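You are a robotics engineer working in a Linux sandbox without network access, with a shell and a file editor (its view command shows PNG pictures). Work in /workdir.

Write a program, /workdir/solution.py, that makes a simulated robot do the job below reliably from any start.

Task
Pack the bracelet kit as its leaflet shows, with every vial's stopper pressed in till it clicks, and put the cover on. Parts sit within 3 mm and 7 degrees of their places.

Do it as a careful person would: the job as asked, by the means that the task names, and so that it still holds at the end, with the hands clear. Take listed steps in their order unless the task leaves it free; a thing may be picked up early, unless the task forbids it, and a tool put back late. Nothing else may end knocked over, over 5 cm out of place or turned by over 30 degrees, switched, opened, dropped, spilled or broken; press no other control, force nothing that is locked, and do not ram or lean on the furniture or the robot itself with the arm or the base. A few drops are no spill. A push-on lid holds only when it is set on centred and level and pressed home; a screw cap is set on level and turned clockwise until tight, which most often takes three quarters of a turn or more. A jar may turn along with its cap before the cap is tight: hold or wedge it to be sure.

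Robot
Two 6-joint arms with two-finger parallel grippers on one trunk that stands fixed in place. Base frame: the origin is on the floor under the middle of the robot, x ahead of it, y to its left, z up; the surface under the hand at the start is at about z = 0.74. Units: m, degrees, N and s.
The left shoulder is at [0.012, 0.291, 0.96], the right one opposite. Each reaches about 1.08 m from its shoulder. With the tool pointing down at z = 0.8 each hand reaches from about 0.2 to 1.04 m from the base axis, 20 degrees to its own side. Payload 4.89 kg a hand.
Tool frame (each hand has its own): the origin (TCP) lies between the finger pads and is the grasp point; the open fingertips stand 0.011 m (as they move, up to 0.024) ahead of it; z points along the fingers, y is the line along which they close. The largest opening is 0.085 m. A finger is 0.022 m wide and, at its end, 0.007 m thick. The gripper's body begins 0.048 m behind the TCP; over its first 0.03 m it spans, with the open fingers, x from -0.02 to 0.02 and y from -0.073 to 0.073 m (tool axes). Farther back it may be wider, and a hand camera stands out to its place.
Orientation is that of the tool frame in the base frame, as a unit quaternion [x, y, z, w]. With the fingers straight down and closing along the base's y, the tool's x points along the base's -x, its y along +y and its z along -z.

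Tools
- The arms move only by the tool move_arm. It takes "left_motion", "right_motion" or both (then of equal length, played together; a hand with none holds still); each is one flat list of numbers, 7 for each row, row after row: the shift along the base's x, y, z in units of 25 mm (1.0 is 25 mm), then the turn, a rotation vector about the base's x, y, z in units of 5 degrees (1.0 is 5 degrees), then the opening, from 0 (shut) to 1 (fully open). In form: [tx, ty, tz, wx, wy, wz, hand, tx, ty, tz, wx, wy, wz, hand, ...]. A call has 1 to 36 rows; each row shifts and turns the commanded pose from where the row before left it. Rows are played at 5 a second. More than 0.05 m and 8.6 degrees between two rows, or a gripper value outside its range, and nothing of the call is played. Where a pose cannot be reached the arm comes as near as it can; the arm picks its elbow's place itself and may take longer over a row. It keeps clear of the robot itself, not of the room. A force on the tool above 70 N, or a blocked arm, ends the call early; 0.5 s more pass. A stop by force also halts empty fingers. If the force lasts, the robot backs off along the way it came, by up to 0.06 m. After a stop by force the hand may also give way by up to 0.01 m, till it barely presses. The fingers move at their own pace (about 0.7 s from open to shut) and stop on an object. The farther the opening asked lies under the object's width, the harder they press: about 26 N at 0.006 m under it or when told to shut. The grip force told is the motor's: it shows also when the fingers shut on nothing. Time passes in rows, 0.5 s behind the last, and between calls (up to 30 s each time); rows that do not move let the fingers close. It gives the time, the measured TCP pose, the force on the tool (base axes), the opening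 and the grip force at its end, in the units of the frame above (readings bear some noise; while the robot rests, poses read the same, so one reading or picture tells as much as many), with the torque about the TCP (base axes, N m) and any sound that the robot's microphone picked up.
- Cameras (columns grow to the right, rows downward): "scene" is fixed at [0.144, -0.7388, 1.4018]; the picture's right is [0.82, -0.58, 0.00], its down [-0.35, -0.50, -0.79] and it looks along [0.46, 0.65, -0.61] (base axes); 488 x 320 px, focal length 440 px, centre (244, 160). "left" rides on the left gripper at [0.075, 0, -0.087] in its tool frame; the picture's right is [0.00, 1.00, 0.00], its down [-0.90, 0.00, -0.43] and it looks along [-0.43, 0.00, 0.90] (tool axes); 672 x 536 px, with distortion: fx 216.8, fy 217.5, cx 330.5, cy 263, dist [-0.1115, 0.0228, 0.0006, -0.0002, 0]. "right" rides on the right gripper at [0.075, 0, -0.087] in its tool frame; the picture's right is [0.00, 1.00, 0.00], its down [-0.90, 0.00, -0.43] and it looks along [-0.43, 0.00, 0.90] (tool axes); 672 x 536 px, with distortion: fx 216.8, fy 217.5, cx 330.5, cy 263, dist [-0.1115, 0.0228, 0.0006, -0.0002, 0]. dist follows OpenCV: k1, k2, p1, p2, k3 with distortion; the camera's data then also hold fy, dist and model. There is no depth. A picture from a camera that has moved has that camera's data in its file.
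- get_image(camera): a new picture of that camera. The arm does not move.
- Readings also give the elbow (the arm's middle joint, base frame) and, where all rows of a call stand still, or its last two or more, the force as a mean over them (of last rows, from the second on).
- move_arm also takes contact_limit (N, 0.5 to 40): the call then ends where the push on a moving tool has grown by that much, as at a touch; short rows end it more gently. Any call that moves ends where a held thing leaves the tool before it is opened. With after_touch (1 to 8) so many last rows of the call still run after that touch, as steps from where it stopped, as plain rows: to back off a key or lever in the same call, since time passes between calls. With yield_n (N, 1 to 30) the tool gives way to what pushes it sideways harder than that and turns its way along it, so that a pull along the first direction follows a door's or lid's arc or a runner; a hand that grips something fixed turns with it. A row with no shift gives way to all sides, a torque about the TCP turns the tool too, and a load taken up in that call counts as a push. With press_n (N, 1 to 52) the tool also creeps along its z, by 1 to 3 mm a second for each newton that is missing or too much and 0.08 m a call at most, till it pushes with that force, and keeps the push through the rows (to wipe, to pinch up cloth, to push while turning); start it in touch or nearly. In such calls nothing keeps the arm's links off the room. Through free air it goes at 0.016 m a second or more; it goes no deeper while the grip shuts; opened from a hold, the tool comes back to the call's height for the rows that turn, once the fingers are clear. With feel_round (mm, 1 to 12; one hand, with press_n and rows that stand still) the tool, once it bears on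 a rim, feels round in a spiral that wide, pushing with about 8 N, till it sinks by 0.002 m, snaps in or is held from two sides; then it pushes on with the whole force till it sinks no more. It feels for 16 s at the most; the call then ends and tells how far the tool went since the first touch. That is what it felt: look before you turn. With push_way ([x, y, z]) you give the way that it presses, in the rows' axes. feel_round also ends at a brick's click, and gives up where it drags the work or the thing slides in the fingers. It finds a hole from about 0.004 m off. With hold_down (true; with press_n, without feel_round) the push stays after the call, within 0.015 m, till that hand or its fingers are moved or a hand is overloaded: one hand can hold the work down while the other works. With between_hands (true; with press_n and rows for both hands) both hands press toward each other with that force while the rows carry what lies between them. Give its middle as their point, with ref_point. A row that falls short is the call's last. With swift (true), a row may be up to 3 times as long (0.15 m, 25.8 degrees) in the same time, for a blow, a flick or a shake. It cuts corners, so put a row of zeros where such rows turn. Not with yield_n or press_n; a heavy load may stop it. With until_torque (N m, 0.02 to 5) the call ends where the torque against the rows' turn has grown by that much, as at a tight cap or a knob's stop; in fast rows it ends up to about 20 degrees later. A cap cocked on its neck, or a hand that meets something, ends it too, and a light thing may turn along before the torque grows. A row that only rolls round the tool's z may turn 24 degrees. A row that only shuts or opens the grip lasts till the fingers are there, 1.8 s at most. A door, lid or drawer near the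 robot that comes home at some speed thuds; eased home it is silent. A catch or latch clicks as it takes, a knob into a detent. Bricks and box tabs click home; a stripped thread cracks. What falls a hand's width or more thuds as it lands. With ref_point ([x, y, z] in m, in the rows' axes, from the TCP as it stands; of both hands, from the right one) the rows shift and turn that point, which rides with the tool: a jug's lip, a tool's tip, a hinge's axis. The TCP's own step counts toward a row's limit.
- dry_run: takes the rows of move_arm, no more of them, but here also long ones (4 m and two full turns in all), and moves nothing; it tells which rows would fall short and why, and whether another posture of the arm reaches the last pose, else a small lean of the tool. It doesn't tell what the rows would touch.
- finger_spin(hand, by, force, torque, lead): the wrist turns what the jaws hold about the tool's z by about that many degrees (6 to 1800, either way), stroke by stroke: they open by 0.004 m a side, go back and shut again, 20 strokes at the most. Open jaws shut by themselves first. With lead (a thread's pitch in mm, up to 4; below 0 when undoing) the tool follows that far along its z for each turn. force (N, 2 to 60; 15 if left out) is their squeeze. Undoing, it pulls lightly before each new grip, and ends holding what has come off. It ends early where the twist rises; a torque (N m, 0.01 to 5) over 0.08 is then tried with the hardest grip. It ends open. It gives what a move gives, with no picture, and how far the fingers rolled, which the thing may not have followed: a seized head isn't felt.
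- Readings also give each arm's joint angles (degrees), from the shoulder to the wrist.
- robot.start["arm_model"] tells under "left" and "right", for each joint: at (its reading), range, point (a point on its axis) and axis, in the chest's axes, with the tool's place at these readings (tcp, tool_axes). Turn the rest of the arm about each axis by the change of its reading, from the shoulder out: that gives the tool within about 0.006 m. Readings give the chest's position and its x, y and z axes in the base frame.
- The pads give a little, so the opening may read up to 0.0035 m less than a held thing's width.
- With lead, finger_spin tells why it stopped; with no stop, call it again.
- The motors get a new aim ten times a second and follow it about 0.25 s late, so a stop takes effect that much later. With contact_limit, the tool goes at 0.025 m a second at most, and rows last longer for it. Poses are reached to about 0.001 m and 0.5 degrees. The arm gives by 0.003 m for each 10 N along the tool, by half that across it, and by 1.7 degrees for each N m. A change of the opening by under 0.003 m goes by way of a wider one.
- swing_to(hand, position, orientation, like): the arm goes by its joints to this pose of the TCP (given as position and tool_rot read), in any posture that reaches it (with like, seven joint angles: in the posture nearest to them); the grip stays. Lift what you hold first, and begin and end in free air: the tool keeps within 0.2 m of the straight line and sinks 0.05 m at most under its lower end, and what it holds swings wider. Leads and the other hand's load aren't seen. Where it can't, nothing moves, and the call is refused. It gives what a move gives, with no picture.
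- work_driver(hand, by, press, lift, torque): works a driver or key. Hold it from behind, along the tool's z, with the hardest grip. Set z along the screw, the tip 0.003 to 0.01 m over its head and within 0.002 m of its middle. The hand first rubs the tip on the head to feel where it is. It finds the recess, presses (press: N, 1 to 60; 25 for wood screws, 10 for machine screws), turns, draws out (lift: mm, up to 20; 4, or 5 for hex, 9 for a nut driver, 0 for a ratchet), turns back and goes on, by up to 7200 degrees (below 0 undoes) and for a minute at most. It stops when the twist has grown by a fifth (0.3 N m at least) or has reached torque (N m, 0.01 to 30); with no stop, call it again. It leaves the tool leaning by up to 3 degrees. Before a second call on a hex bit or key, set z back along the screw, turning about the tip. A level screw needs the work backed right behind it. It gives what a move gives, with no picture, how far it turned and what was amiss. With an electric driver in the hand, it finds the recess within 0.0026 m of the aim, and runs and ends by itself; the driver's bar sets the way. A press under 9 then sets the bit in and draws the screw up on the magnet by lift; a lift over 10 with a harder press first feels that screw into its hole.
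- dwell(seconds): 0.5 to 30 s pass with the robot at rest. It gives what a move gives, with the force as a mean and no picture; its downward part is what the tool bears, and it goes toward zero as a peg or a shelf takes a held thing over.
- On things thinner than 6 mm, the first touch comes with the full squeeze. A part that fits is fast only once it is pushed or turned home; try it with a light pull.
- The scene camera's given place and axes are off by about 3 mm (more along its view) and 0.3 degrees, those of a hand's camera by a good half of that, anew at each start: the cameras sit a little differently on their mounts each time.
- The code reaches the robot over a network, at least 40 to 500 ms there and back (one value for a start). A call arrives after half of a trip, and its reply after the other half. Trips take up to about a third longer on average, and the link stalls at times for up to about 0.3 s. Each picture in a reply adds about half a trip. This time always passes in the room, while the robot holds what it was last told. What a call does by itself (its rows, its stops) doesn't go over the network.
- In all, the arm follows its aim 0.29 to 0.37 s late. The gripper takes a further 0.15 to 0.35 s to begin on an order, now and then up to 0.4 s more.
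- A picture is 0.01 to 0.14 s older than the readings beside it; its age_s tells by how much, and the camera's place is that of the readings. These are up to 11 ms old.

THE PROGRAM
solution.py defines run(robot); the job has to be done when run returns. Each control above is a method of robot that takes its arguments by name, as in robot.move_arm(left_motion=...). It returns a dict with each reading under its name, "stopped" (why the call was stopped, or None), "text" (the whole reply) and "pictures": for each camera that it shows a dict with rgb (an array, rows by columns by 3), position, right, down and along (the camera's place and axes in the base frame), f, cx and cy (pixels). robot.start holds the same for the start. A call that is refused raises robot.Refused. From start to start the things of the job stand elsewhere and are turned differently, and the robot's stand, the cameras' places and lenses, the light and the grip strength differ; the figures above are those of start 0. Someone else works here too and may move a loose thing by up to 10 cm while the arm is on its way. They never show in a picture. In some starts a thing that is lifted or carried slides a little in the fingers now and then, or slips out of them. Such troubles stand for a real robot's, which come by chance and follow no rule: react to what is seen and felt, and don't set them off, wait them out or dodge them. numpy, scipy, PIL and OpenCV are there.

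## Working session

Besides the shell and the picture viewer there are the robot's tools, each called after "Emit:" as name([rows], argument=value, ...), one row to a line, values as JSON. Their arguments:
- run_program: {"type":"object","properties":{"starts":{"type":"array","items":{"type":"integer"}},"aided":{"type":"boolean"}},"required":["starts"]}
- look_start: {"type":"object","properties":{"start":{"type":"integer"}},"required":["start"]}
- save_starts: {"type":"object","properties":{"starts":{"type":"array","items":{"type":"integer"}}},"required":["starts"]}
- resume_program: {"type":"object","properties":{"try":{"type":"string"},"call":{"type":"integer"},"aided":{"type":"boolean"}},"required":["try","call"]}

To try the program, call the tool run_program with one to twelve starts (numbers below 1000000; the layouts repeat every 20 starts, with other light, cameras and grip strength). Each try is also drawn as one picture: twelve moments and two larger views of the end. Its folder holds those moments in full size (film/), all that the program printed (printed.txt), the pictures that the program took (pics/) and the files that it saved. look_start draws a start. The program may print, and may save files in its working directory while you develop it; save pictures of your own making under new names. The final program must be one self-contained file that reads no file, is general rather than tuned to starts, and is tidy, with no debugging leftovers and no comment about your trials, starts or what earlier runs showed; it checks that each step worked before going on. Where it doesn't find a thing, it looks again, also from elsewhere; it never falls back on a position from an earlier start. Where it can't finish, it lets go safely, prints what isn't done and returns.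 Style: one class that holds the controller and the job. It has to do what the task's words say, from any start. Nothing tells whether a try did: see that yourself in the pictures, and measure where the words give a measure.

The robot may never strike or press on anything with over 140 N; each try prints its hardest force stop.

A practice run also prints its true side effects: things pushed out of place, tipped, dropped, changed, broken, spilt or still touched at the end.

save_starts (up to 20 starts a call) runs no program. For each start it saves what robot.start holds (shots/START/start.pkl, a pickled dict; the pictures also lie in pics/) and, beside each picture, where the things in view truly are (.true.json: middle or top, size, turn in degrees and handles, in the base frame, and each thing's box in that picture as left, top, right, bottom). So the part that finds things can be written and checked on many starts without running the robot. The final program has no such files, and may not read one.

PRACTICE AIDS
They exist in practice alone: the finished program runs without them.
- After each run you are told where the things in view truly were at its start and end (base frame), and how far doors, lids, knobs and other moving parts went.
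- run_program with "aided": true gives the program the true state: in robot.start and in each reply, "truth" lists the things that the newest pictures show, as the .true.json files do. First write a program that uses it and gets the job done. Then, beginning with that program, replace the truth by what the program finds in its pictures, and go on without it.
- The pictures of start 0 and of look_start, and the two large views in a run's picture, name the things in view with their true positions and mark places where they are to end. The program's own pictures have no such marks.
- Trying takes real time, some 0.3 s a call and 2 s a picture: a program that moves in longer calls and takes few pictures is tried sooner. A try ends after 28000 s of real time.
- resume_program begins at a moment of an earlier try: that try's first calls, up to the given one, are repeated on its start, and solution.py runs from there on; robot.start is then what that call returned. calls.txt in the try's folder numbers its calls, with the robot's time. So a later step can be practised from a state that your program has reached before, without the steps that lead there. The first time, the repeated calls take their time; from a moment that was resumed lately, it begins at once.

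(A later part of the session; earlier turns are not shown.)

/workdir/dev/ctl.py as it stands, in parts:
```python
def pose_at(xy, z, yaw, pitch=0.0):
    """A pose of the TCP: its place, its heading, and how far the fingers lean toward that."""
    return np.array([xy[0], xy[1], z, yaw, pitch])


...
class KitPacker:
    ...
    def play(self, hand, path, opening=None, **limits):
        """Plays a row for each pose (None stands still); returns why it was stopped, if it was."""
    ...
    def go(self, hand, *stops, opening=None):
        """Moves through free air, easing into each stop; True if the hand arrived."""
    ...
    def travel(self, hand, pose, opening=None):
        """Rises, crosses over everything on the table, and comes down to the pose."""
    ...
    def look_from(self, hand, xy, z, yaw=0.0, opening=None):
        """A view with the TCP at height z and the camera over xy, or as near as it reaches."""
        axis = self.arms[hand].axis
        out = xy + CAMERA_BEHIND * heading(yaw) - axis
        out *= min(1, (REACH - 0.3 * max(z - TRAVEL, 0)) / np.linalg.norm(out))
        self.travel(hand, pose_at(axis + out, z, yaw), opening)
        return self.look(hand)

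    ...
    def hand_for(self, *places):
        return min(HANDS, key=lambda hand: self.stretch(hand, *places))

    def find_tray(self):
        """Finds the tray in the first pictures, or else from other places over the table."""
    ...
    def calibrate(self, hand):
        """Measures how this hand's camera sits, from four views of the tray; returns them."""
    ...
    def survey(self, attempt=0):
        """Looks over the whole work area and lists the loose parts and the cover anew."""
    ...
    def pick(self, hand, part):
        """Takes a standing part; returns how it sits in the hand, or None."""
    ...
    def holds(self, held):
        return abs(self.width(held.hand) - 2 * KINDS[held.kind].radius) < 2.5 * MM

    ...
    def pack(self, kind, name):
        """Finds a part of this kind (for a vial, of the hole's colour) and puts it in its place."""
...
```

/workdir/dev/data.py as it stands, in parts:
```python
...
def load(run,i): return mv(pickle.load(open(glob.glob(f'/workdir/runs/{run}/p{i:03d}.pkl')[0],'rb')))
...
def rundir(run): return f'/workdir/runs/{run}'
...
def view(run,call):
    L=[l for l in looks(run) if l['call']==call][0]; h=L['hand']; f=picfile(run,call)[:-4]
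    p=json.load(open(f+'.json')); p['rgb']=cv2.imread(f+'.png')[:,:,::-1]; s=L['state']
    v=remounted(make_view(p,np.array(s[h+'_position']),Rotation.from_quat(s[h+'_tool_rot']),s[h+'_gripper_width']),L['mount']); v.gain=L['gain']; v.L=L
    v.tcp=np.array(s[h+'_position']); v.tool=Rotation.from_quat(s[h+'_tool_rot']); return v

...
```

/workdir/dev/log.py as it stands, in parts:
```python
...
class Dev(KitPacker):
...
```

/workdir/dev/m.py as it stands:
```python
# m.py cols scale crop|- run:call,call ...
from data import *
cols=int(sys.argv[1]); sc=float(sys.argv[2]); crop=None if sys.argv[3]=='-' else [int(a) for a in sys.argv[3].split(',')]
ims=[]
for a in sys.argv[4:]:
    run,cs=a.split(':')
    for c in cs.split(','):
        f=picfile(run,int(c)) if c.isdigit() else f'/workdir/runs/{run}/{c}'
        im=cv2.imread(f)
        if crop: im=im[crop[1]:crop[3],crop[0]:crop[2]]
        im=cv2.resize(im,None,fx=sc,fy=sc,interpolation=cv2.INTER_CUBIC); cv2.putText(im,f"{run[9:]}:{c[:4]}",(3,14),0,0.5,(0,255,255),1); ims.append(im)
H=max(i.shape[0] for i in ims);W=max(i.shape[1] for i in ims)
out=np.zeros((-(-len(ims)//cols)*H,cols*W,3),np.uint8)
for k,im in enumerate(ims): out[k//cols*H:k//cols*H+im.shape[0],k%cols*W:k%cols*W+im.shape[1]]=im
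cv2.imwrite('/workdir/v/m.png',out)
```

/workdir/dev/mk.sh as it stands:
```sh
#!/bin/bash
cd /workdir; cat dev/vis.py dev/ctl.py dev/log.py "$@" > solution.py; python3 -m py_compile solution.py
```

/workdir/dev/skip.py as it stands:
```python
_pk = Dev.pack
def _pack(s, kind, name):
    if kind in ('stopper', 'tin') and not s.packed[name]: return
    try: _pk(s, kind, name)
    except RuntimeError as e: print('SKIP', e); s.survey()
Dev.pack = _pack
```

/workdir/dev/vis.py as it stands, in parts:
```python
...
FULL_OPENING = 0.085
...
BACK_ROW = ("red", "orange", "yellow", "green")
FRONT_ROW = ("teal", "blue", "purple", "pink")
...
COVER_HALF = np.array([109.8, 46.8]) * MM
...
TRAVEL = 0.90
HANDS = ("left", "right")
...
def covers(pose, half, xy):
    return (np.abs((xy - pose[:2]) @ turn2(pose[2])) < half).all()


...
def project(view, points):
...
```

```bash
cd /workdir
python3 - <<'E'
import re,glob
for f in sorted(glob.glob('runs/01[34]_start*/log.txt')):
    below=None; out=[]
    for l in open(f):
        m=re.search(r'< pick(_cover)? \{.*?(kind=(\w+) )?below=([\d.]+)( ahead=(-?[\d.]+))?',l)
        if m: kind=m[3] or 'cover'; below=float(m[4])*1000; ahead=float(m[6] or 0)*1000
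        m=re.search(r'TRUE (.*?) \[(.*?)\] tilt (\S+)',l)
        if m:
            d=[float(x) for x in m[2].split()]; H=dict(vial=46,stopper=17,white=30,black=30,tin=17,cover=86)[kind]
            dx=d[0]+ahead; dz=d[2]-(below-H/2)
            if abs(dx)>1.6 or abs(dz)>1.6 or float(m[3])>0: out.append(f'{kind} dx{dx:.1f} dz{dz:.1f} t{m[3]}')
    print(f[5:-8],out)
E
echo; sed -n '/> pack (tin/,$p' runs/014_start17/log.txt | cut -c1-200 | grep -v fit_tray | sed -n 8,26p; echo; sed -n '/> pack (tin/,$p' runs/014_start15/log.txt | cut -c1-200 | sed -n 10,32p; grep -A3 '#169 ' runs/014_start15/log.txt | cut -c1-200; python3 dev/m.py 3 0.7 - 014_start15:170,329 014_start17:296 014_start13:297 014_start15:187 014_start14:273
```

```text
013_start10 ['stopper dx-0.1 dz-0.5 t1', 'stopper dx0.2 dz0.4 t1', 'white dx-0.1 dz4.7 t0', 'white dx-0.4 dz4.3 t0', 'white dx0.2 dz4.5 t0']
013_start11 []
013_start8 []
013_start9 ['vial dx0.3 dz0.3 t1']
014_start12 ['vial dx-2.1 dz0.2 t0', 'stopper dx-1.6 dz-0.3 t1', 'stopper dx-0.2 dz0.2 t1']
014_start13 ['vial dx0.4 dz1.8 t1', 'vial dx0.4 dz-1.1 t1']
014_start14 ['black dx0.3 dz0.2 t1']
014_start15 ['vial dx0.2 dz0.2 t1', 'stopper dx0.5 dz-0.1 t1']
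014_start16 ['stopper dx-0.5 dz-1.2 t1']
014_start17 ['vial dx-0.2 dz0.1 t1', 'vial dx0.0 dz0.3 t1', 'stopper dx-0.3 dz-0.0 t1']
014_start18 ['vial dx-0.9 dz0.0 t1', 'stopper dx-0.6 dz0.4 t1', 'black dx-2.0 dz0.6 t0', 'cover dx1.4 dz0.6 t1']
014_start19 []
014_start2 ['white dx-0.8 dz0.4 t1', 'black dx-0.9 dz0.5 t1']
014_start3 ['stopper dx0.2 dz-0.3 t1']

    #286 t632 left [743.8 315.1 811.7] err [ 0.9 -1.1  1.3] rot [ 0.23 -0.11  0.  ] yaw -0 F [-0.8, -0.7, 0.2] M [0.02, -0.02, -0.05] w 0.0424  
    #287 t635 left [742.6 315.8 771.5] err [-0.3 -0.3  2.1] rot [ 0.23 -0.11  0.  ] yaw 0 F [0.2, 0.3, 0.9] M [0.01, -0.01, 0.02] w 0.0424 {'contact_limit': 5} 
    pic #288 left pick
       fit_top (tin,[742.8 316.1],0.7570) -> ([743.4 316.2],1.0000)
    #289 t637 left [742.6 315.8 771.5] err [-0.3 -0.3  2.1] rot [ 0.23 -0.11  0.  ] yaw 0 F [-0.2, 0.3, 0.5] M [0.0, 0.02, 0.01] w 0.03  
  < pick {hand=left kind=tin below=0.0315 ahead=0.0005}
  > place ({hand=left kind=tin below=0.0315 ahead=0.0005},black) #289
    #290 t641 left [606.5  94.8 901.1] err [-0.8  0.1  1.1] rot [ 0.16 -0.2  -0.04] yaw 25 F [0.5, -1.0, -0.3] M [-0.03, -0.01, 0.0] w 0.03  
      TRUE clasp tin [-0.4 -0.1 23.1] tilt 0
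    pic #291 left place
       fit_top (black,[533.7  26.1],0.7750) -> ([532.8  25.9],0.6042)
    #292 t644 left [531.2  25.4 819.1] err [-1.2 -0.2  0.6] rot [ 0.16 -0.2  -0.04] yaw 25 F [-1.4, -0.1, -1.0] M [0.03, 0.06, 0.0] w 0.0287  
  > insert ({hand=left kind=tin below=0.0315 ahead=0.0005},0.8065,0.8065) #292
    #293 t646 left [531.3  26.1 806.4] err [-1.   0.5  1.4] rot [ 0.16 -0.19 -0.04] yaw 25 F [-0.2, -0.5, -0.9] M [0.03, 0.02, -0.02] w 0.0287 {'contact_limit': 6} 
  < insert True
    #294 t647 left [531.1  25.9 806.5] err [-1.2  0.3  1.5] rot [ 0.16 -0.19 -0.04] yaw 25 F [0.9, 0.0, 0.6] M [-0.01, 0.02, 0.0] w 0.0352  
    #295 t650 left [606.6  93.7 900.4] err [-0.7 -1.   0.4] rot [ 0.16 -0.2  -0.04] yaw 25 F [0.9, 0.4, -0.1] M [0.02, 0.03, 0.01] w 0.0352  
    pic #296 left place
  > sits (view,black) #296

       fit_top (tin,[663.6 288.5],0.7570) -> ([664.1 288.6],1.0000)
    #327 t872 left [663.9 288.1 769.8] err [ 0.3 -0.3  0.4] rot [0.11 0.   0.  ] yaw 0 F [0.4, 0.7, 0.0] M [0.02, 0.02, -0.01] w 0.0295  
  < pick {hand=left kind=tin below=0.0297 ahead=-0.0001}
  > place ({hand=left kind=tin below=0.0297 ahead=-0.0001},black) #327
    #328 t877 left [706.8 100.4 900. ] err [ 0.6 -0.   0. ] rot [0.06 0.15 0.13] yaw 45 F [-0.6, 0.0, 0.3] M [-0.01, 0.0, -0.04] w 0.0295  
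      TRUE clasp tin [ 1.5 -0.5 21. ] tilt 0
    pic #329 left place
  > refit_tray (view) #329
       fit_tray ([  645.2    84.1 -1640.3],0.7400,(3,2)) -> ([  645.3    85.  -1643.3],63)
       fit_tray ([  645.3    85.  -1643.3],0.7400,(1.5000,1)) -> ([  645.3    85.1 -1642. ],107)
       spot_tray (0.7400,[645.2  84.1],(0.1200,0.1200)) -> ([  647.7    86.6 -1623.2],0.2344)
       fit_tray ([  647.7    86.6 -1623.2],0.7400,(3,2)) -> ([  645.2    85.  -1642. ],100)
       fit_tray ([  645.2    85.  -1642. ],0.7400,(1.5000,1)) -> ([  645.2    85.  -1642.5],102)
  < refit_tray False
    #330 t880 left [706.8 100.5 899.9] err [ 0.6  0.1 -0.1] rot [0.06 0.15 0.13] yaw 45 F [0.6, -0.1, 0.0] M [0.02, 0.02, 0.0] w 0.0295  
      TRUE clasp tin [ 1.6 -0.5 20.9] tilt 0
    pic #331 left place
  > refit_tray (view) #331
       fit_tray ([  645.2    84.1 -1640.3],0.7400,(3,2)) -> ([  645.3    84.9 -1643.5],60)
       fit_tray ([  645.3    84.9 -1643.5],0.7400,(1.5000,1)) -> ([  645.2    84.9 -1643.8],95)
       spot_tray (0.7400,[645.2  84.1],(0.1200,0.1200)) -> ([  647.7    86.6 -1623.2],0.2320)
       fit_tray ([  647.7    86.6 -1623.2],0.7400,(3,2)) -> ([  645.2    84.9 -1641.9],97)
       fit_tray ([  645.2    84.9 -1641.9],0.7400,(1.5000,1)) -> ([  645.2    84.9 -1642.9],100)
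    #169 t473 left [712.  274.3 900.9] err [  7.7 108.5   0.9] rot [ -0.11  -0.05 -48.05] yaw 50 F [0.3, 0.1, 1.1] M [0.01, 0.03, 0.01] w 0.0  ['stopped in row 11 (left hand): the held thing left the 
    pic #170 left place
  < place False
    #171 t477 left [623.9 165.3 960.1] err [ 0.1 -0.5  0.1] rot [ 0.    0.11 -0.11] yaw -0 F [-0.7, 0.0, -0.1] M [0.02, 0.0, 0.0] w 0.0848  Traceback (most recent call last):
  File "/workdir/dev/m.py", line 8, in <module>
    f=picfile(run,int(c)) if c.isdigit() else f'/workdir/runs/{run}/{c}'
      ~~~~~~~^^^^^^^^^^^^
  File "/workdir/dev/data.py", line 24, in picfile
    return F[C.index(call)]
             ~~~~~~~^^^^^^
ValueError: 297 is not in list
```

View /workdir/v/m.png

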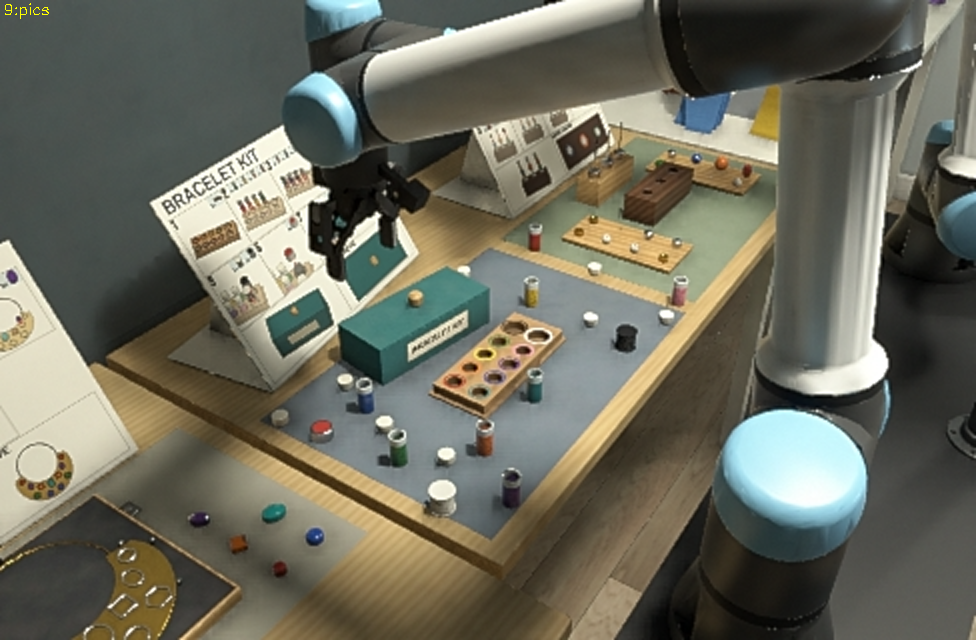

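```bash
cd /workdir && sed -n '/pic #296/,+6p' runs/014_start17/log.txt | cut -c1-200; sed -n '/> pick_cover/,$p' runs/014_start13/log.txt | cut -c1-260 | grep -v fit_tray | head -24;  python3 dev/m.py 3 0.7 - 014_start15:170,329 014_start17:296 014_start13:295,298 014_start14:273
```

```text
    pic #296 left place
  > sits (view,black) #296
  > refit_tray (view) #296
       fit_tray ([  543.8   100.4 -1989. ],0.7400,(3,2)) -> ([  544.    100.1 -1988.5],127)
       fit_tray ([  544.    100.1 -1988.5],0.7400,(1.5000,1)) -> ([  544.    100.2 -1988.7],164)
  < refit_tray True
       fit_top (tin,[534.   25.8],0.7920) -> ([531.5  27. ],0.9375)
  > pick_cover () #286
    #287 t590 left [798.1 133.5 929.7] err [ 0.  -0.  -0.3] rot [0.21 0.24 0.15] yaw 7 F [-0.8, 0.5, 0.2] M [-0.02, -0.01, 0.03] w 0.0377  
    pic #288 left pick_cover
       fit_cover ([ 723.7  123.8 1675.5],0.8040) -> ([ 723.4  124.4 1701.5],[1000. 1000. 1000. 1000.])
    #289 t593 left [723.4 124.2 871.8] err [ 0.  -0.1 -0.2] rot [0.21 0.24 0.08] yaw 7 F [0.1, 0.1, 0.3] M [0.02, -0.01, -0.01] w 0.0377  
    #290 t595 left [723.1 124.1 831.3] err [-0.3 -0.2 -0.7] rot [0.21 0.23 0.08] yaw 7 F [-0.4, 0.2, -1.8] M [0.0, -0.04, 0.0] w 0.0377 {'contact_limit': 5} 
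    pic #291 left pick_cover
       fit_cover ([ 723.4  124.4 1701.5],0.8040) -> ([ 723.3  124.7 1702.6],[950. 925. 950. 200.])
    #292 t597 left [723.  124.2 831.7] err [-0.4 -0.1 -0.3] rot [-0.23 -0.02  0.08] yaw 7 F [0.1, 0.1, 1.3] M [0.3, 0.04, 0.09] w 0.0219  
  < pick_cover {hand=left below=0.0917}
  > place_cover ({hand=left below=0.0917}) #292
    #293 t599 left [723.5 124.7 922.2] err [ 0.1  0.4 -0.5] rot [-0.23 -0.02  0.08] yaw 7 F [-0.3, -0.7, -0.4] M [0.01, 0.02, 0.01] w 0.0219  
    #294 t600 left [678.1 140.7 923.1] err [-0.1  0.5  0.4] rot [-0.   -0.11  0.04] yaw -1 F [0.4, -0.2, 0.4] M [-0.03, 0.01, -0.01] w 0.0  
    pic #295 left place_cover
       fit_cover ([ 678.1  140.7 1548.8],0.8954) -> ([ 668.7  133.2 1630.9],[275. 400. 200.  75.])
    #296 t602 left [678.1 140.5 923.1] err [90.4 -8.4 22.4] rot [ 0.11 -0.01  4.71] yaw -6 F [0.5, 0.3, 0.2] M [0.02, 0.02, -0.01] w 0.0  ['stopped in row 1 (left hand): the held thing left the tool; the commanded pose is now the measured one']
    #297 t606 left [677.9 140.1 849.9] err [-0.2 -0.4 15.7] rot [ 0.11 -0.   -0.  ] yaw -1 F [-0.2, 0.0, 2.0] M [-0.04, 0.03, -0.02] w 0.0 {'contact_limit': 4} ["stopped in row 21 (left hand): the force on the tool changed by as much as was asked; the commande
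    #298 t608 left [677.7 140.1 922.5] err [-0.4 -0.4 -0.2] rot [-0.   -0.12  0.  ] yaw -1 F [0.1, -0.3, -0.4] M [0.02, -0.02, 0.03] w 0.0  
    #299 t609 left [677.9 140.  923.5] err [ 0.2 -0.   0.8] rot [ 0.11 -0.12  0.01] yaw -1 F [1.0, 0.2, -0.3] M [-0.01, 0.01, 0.01] w 0.0  
    pic #300 left place_cover
       fit_cover ([ 677.9  140.  1548.8],0.8958) -> ([ 668.2  132.9 1626.1],[275. 400. 300.  50.])
    #301 t612 left [587.7 149.  901. ] err [-0.3  0.4  0.3] rot [0.13 0.22 0.06] yaw -6 F [-0.5, -0.2, 0.1] M [0.02, 0.01, 0.01] w 0.0  
    #302 t616 left [588.2 148.8 834.4] err [0.3 0.1 0.2] rot [0.12 0.15 0.04] yaw -6 F [-0.3, -0.2, 0.2] M [0.03, 0.03, 0.03] w 0.0 {'contact_limit': 4} 
    #303 t617 left [588.2 148.9 834.4] err [0.3 0.2 0.2] rot [0.12 0.15 0.04] yaw -6 F [0.1, -0.4, -0.5] M [0.0, -0.01, 0.0] w 0.038  Traceback (most recent call last):
  File "/workdir/dev/m.py", line 8, in <module>
    f=picfile(run,int(c)) if c.isdigit() else f'/workdir/runs/{run}/{c}'
      ~~~~~~~^^^^^^^^^^^^
  File "/workdir/dev/data.py", line 24, in picfile
    return F[C.index(call)]
             ~~~~~~~^^^^^^
ValueError: 298 is not in list
```

```bash
cd /workdir && sed -i 's/return F\[C.index(call)\]/return F[int(np.argmin(np.abs(np.array(C)-call)))]/' dev/data.py && python3 dev/m.py 3 0.7 - 014_start15:170,329 014_start17:296 014_start13:295,300 014_start14:273
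```

```text
(no output)
```

View /workdir/v/m.png

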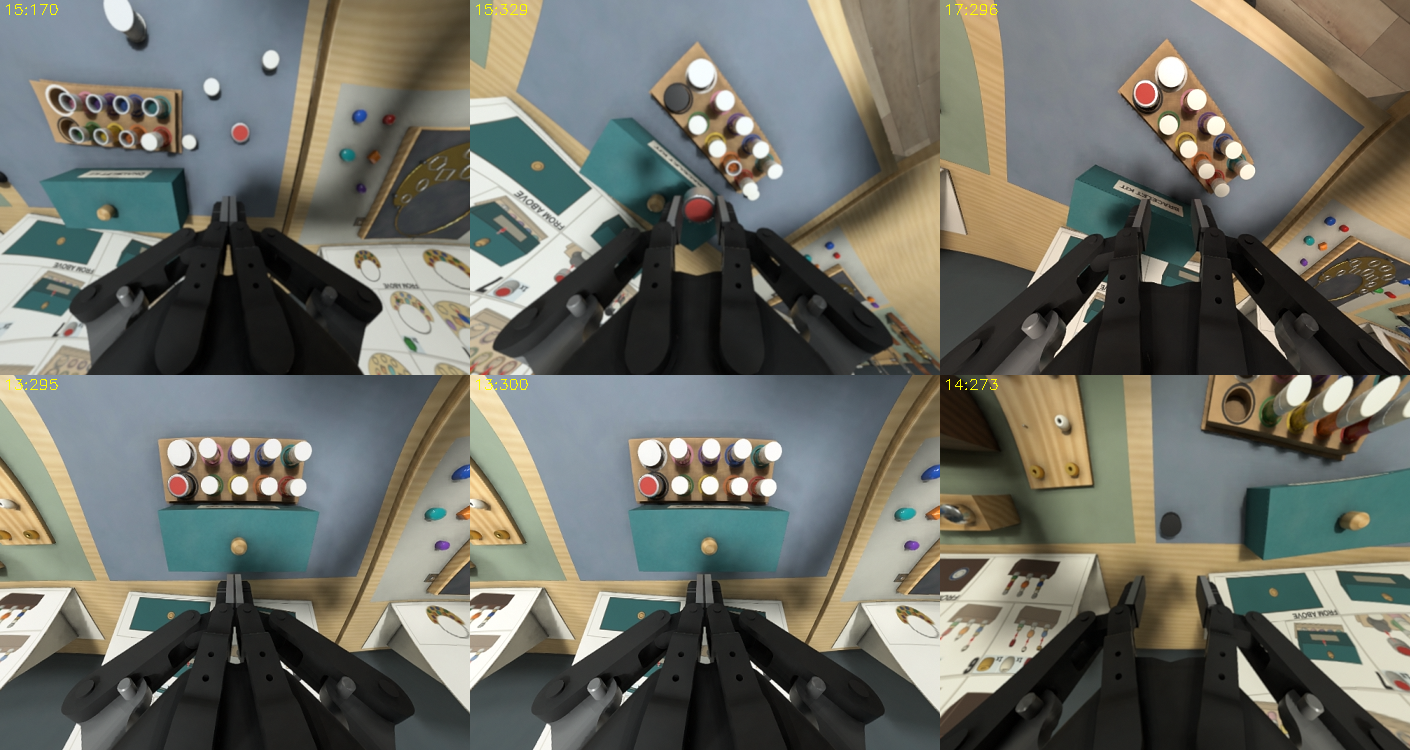

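```bash
cd /workdir
cat > dev/drop.py <<'E'
def _run(s):
    rng = np.random.default_rng(int(s.robot.start['left_position'][0] * 1e4) + 1)
    s.find_tray()
    for h in HANDS: s.calibrate(h)
    s.survey()
    cols = list(rng.permutation(BACK_ROW + FRONT_ROW))
    for c in cols[:3]: s.pack('vial', str(c))
    todo = [('vial', str(c)) for c in cols[3:]] + [('stopper', 'red')] * 4 + [('white', 'white'), ('black', 'black'), ('tin', 'black')]
    for kind, name in todo:
        part = next((p for p in s.loose if p.kind == kind and (kind != 'vial' or p.colour == name)), None)
        if part is None: continue
        hand = s.hand_for(part.xy); held = s.pick(hand, part)
        if not held: continue
        xy = part.xy + (s.tray[:2] - part.xy) * rng.uniform(0, 0.9)
        if covers(s.cover, COVER_HALF + 0.02, xy): xy = part.xy
        s.travel(hand, pose_at(xy, 0.9, 0)); s.go(hand, pose_at(xy, 0.87, rng.uniform(-0.7, 0.7), -rng.uniform(0.3, 1.1) * (xy[0] < s.tray[0] + 0.05) + 0.4 * (xy[0] >= s.tray[0] + 0.05)))
        s.play(hand, [], opening=0.06); s.go(hand, pose_at(xy, 0.92, 0))
    n = len(_P); s.survey(); seen = []
    for L in _P[n:]:
        T = L['truth']
        for t in (T['things'] if isinstance(T, dict) else T):
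            if t['name'].split()[-1] in ('vial', 'reel', 'tin') or t['name'] == 'vial stopper':
                if (t['tilt'] > 5 or t['foot_top_z'][0] > 0.747) and all(np.linalg.norm(np.subtract(t['centre'], o['centre'])) > 0.005 for o in seen): seen.append(t)
    for t in seen:
        xy = np.array(t['centre'][:2]); hand = s.hand_for(xy); first = s.calls
        for o in ((-0.08, 0), (0, 0.09), (0.05, 0), (0, -0.09)): s.look_from(hand, xy + o, TRAVEL, 0, FULL_OPENING)
        t['calls'] = [L['call'] for L in _P[-4:]]
    pickle.dump(dict(strays=seen, survey=[L['call'] for L in _P[n:n + 8]], tray=s.tray, cover=s.cover, loose=s.loose, packed=s.packed), open('strays.pkl', 'wb')); print(len(seen))
Dev.run = _run
E
dev/mk.sh dev/drop.py
```

```text
(no output)
```

Emit:
run_program(starts=[0,6,17], aided=true)

```text
start 0: the program ran to its end; ended at 553 s after 265 calls; force stops 0; side effects: none; picture: runs/015_start0/film.png
truly, at the start (base frame, m): kit tray middle [0.523, -0.07, 0.75], turned -89.0 degrees; red bead vial middle [0.369, -0.052, 0.763], turned -140.0 degrees; orange bead vial middle [0.552, 0.197, 0.763], turned -167.0 degrees; yellow bead vial middle [0.376, -0.179, 0.763], turned -153.0 degrees; green bead vial middle [0.604, 0.082, 0.763], turned 67.0 degrees; teal bead vial middle [0.596, 0.148, 0.763], turned -73.0 degrees; blue bead vial middle [0.584, -0.315, 0.763], turned -36.0 degrees; purple bead vial middle [0.438, -0.075, 0.763], turned -121.0 degrees; pink bead vial middle [0.506, -0.275, 0.763], turned 16.0 degrees; black elastic reel middle [0.7, -0.25, 0.755], turned 8.0 degrees; white elastic reel middle [0.404, 0.212, 0.755], turned 29.0 degrees; clasp tin middle [0.668, 0.198, 0.748], turned 27.0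 degrees; kit cover middle [0.691, -0.081, 0.783], turned -88.0 degrees; vial stopper middle [0.532, 0.139, 0.748], turned -62.0 degrees; vial stopper middle [0.433, 0.019, 0.748], turned -146.0 degrees; vial stopper middle [0.37, 0.099, 0.748], turned 121.0 degrees
truly, at the end (base frame, m): kit tray middle [0.524, -0.07, 0.75], turned -89.0 degrees; red bead vial middle [0.544, 0.016, 0.768], turned -141.0 degrees; orange bead vial middle [0.545, -0.023, 0.768], turned 138.0 degrees; yellow bead vial middle [0.437, -0.101, 0.751], turned 97.0 degrees; green bead vial middle [0.663, 0.068, 0.751], turned 84.0 degrees; teal bead vial middle [0.493, 0.094, 0.763], turned -117.0 degrees; blue bead vial middle [0.505, -0.281, 0.751], turned -57.0 degrees; purple bead vial middle [0.381, -0.067, 0.751], turned -94.0 degrees; pink bead vial middle [0.504, -0.098, 0.768], turned 15.0 degrees; black elastic reel middle [0.666, -0.212, 0.756], turned 93.0 degrees; white elastic reel middle [0.371, 0.207, 0.755], turned 53.0 degrees; clasp tin middle [0.638, 0.148, 0.748], turned 71.0 degrees; kit cover middle [0.691, -0.081, 0.783], turned -88.0 degrees; vial stopper middle [0.532, 0.139, 0.748], turned -62.0 degrees; vial stopper middle [0.433, 0.019, 0.748], turned -146.0 degrees; vial stopper middle [0.37, 0.099, 0.748], turned 121.0 degrees
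survey #35 19
FAIL #157 pick (right,{kind=stopper colour=None xy=[ 435.3 -124.2] score=0.7450})
FAIL #165 pick (right,{kind=stopper colour=None xy=[ 435.2 -124.2] score=0.7450})
survey #215 8
6
feels 0 calls 265 pics 86 t 552.4 cpu 20

start 6: the program ran to its end; ended at 603 s after 262 calls; force stops 0; side effects: vial bung0 on the floor; picture: runs/015_start6/film.png
truly, at the start (base frame, m): kit tray middle [0.625, -0.06, 0.75], turned -90.0 degrees; red bead vial middle [0.708, -0.037, 0.763], turned 92.0 degrees; orange bead vial middle [0.806, 0.106, 0.763], turned -122.0 degrees; yellow bead vial middle [0.582, -0.388, 0.763], turned 60.0 degrees; green bead vial middle [0.531, 0.007, 0.763], turned -77.0 degrees; teal bead vial middle [0.536, -0.054, 0.763], turned -68.0 degrees; blue bead vial middle [0.449, -0.142, 0.763], turned 74.0 degrees; purple bead vial middle [0.572, 0.174, 0.763], turned -109.0 degrees; pink bead vial middle [0.499, -0.302, 0.763], turned 169.0 degrees; black elastic reel middle [0.557, -0.282, 0.755], turned 78.0 degrees; white elastic reel middle [0.468, 0.005, 0.755], turned -166.0 degrees; clasp tin middle [0.451, 0.162, 0.748], turned -100.0 degrees; kit cover middle [0.785, -0.071, 0.783], turned -90.0 degrees; vial stopper middle [0.49, -0.086, 0.748], turned -47.0 degrees; vial stopper middle [0.502, 0.103, 0.748], turned 42.0 degrees; vial stopper middle [0.739, 0.196, 0.748], turned -14.0 degrees
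truly, at the end (base frame, m): kit tray middle [0.625, -0.06, 0.75], turned -90.0 degrees; red bead vial middle [0.656, -0.037, 0.783], turned 59.0 degrees; orange bead vial middle [0.688, 0.044, 0.751], turned 163.0 degrees; yellow bead vial middle [0.527, -0.347, 0.751], turned 78.0 degrees; green bead vial middle [0.565, -0.046, 0.763], turned -41.0 degrees; teal bead vial middle [0.482, -0.088, 0.751], turned -73.0 degrees; blue bead vial middle [0.605, -0.013, 0.768], turned 74.0 degrees; purple bead vial middle [0.604, -0.05, 0.768], turned -54.0 degrees; pink bead vial middle [0.605, -0.089, 0.768], turned 169.0 degrees; black elastic reel middle [0.537, -0.258, 0.755], turned 101.0 degrees; white elastic reel middle [0.493, -0.009, 0.755], turned 4.0 degrees; clasp tin middle [0.473, 0.021, 0.755], turned -72.0 degrees; kit cover middle [0.786, -0.071, 0.783], turned -90.0 degrees; vial stopper middle [0.502, 0.103, 0.748], turned 42.0 degrees; vial stopper middle [0.739, 0.196, 0.748], turned -14.0 degrees; vial stopper middle [0.597, -0.154, 0.768], turned -129.0 degrees
survey #35 19
FAIL #183 pick (right,{kind=black colour=None xy=[ 554.7 -281.8] score=0.7164})
survey #211 6
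6
feels 0 calls 262 pics 85 t 602.5 cpu 20

start 17: the program ran to its end; ended at 611 s after 280 calls; force stops 0; side effects: none; picture: runs/015_start17/film.png
truly, at the start (base frame, m): kit tray middle [0.541, 0.098, 0.75], turned -113.0 degrees; red bead vial middle [0.421, -0.044, 0.763], turned -179.0 degrees; orange bead vial middle [0.666, 0.354, 0.763], turned 112.0 degrees; yellow bead vial middle [0.544, -0.093, 0.763], turned -102.0 degrees; green bead vial middle [0.508, 0.284, 0.763], turned -95.0 degrees; teal bead vial middle [0.549, 0.344, 0.763], turned 107.0 degrees; blue bead vial middle [0.755, -0.099, 0.763], turned 22.0 degrees; purple bead vial middle [0.413, 0.354, 0.763], turned 31.0 degrees; pink bead vial middle [0.453, -0.175, 0.763], turned 20.0 degrees; black elastic reel middle [0.66, -0.116, 0.755], turned -107.0 degrees; white elastic reel middle [0.674, 0.303, 0.755], turned -6.0 degrees; clasp tin middle [0.743, 0.316, 0.748], turned -3.0 degrees; kit cover middle [0.716, 0.085, 0.783], turned -92.0 degrees; vial stopper middle [0.411, 0.198, 0.748], turned -167.0 degrees; vial stopper middle [0.728, 0.232, 0.748], turned 177.0 degrees; vial stopper middle [0.559, 0.289, 0.748], turned 21.0 degrees
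truly, at the end (base frame, m): kit tray middle [0.543, 0.097, 0.75], turned -114.0 degrees; red bead vial middle [0.596, 0.166, 0.768], turned -179.0 degrees; orange bead vial middle [0.614, 0.355, 0.751], turned 135.0 degrees; yellow bead vial middle [0.65, 0.009, 0.751], turned 160.0 degrees; green bead vial middle [0.463, 0.19, 0.751], turned -57.0 degrees; teal bead vial middle [0.385, 0.149, 0.751], turned -9.0 degrees; blue bead vial middle [0.797, -0.087, 0.751], turned 108.0 degrees; purple bead vial middle [0.528, 0.113, 0.768], turned 31.0 degrees; pink bead vial middle [0.512, 0.078, 0.768], turned 50.0 degrees; black elastic reel middle [0.648, 0.119, 0.756], turned -38.0 degrees; white elastic reel middle [0.683, 0.305, 0.755], turned -7.0 degrees; clasp tin middle [0.63, 0.149, 0.751], turned 49.0 degrees; kit cover middle [0.717, 0.085, 0.783], turned -92.0 degrees; vial stopper middle [0.411, 0.198, 0.748], turned -167.0 degrees; vial stopper middle [0.728, 0.232, 0.748], turned 177.0 degrees; vial stopper middle [0.525, 0.15, 0.768], turned 42.0 degrees
survey #35 19
FAIL #174 pick (left,{kind=white colour=None xy=[674.6 303.4] score=0.8795})
survey #213 7
8
feels 1 calls 280 pics 93 t 610.9 cpu 21
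```

```bash
cd /workdir
cat > dev/s1.py <<'E'
from data import *
tiles=[]
for run in ('015_start0','015_start6','015_start17'):
    D=pickle.load(open(rundir(run)+'/strays.pkl','rb'))
    print(run,[(p.kind,p.colour,(p.xy*1000).round().tolist(),round(float(p.score),2)) for p in D['loose']])
    for t in D['strays']:
        row=[]
        for c in t['calls'][::1]:
            v=view(run,c); u=project(v,np.array(t['centre']))
            im=cv2.getRectSubPix(v.rgb,(72,72),tuple(map(float,u))); row.append(cv2.resize(im,None,fx=2.2,fy=2.2,interpolation=cv2.INTER_CUBIC))
        im=np.clip(np.hstack(row),0,255).astype(np.uint8)[:,:,::-1].copy(); cv2.putText(im,f"{run[9:]} {t['name']} t{t['tilt']} z{t['centre'][2]}",(2,12),0,0.42,(0,255,255),1); tiles.append(im)
if len(tiles)%2: tiles.append(tiles[0]*0)
cv2.imwrite('/workdir/v/m.png',np.vstack([np.hstack(tiles[i:i+2]) for i in range(0,len(tiles),2)]))
E
python3 dev/s1.py
```

```text
015_start0 [('white', None, [370.0, 207.0], 0.86), ('stopper', None, [436.0, -124.0], 0.78), ('stopper', None, [531.0, 138.0], 0.76), ('stopper', None, [431.0, 18.0], 0.74), ('stopper', None, [427.0, 112.0], 0.74), ('stopper', None, [638.0, -293.0], 0.72), ('stopper', None, [368.0, 98.0], 0.72), ('tin', None, [637.0, 148.0], 0.67)]
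015_start6 [('white', None, [493.0, -9.0], 0.89), ('vial', 'green', [564.0, -47.0], 0.81), ('black', None, [535.0, -258.0], 0.75), ('stopper', None, [545.0, -127.0], 0.74), ('stopper', None, [502.0, 102.0], 0.73), ('stopper', None, [739.0, 196.0], 0.72)]
015_start17 [('white', None, [683.0, 304.0], 0.87), ('stopper', None, [611.0, -69.0], 0.75), ('stopper', None, [411.0, 198.0], 0.73), ('tin', None, [632.0, 148.0], 0.69), ('stopper', None, [768.0, -168.0], 0.69), ('stopper', None, [728.0, 232.0], 0.59), ('stopper', None, [462.0, 53.0], 0.47)]
```

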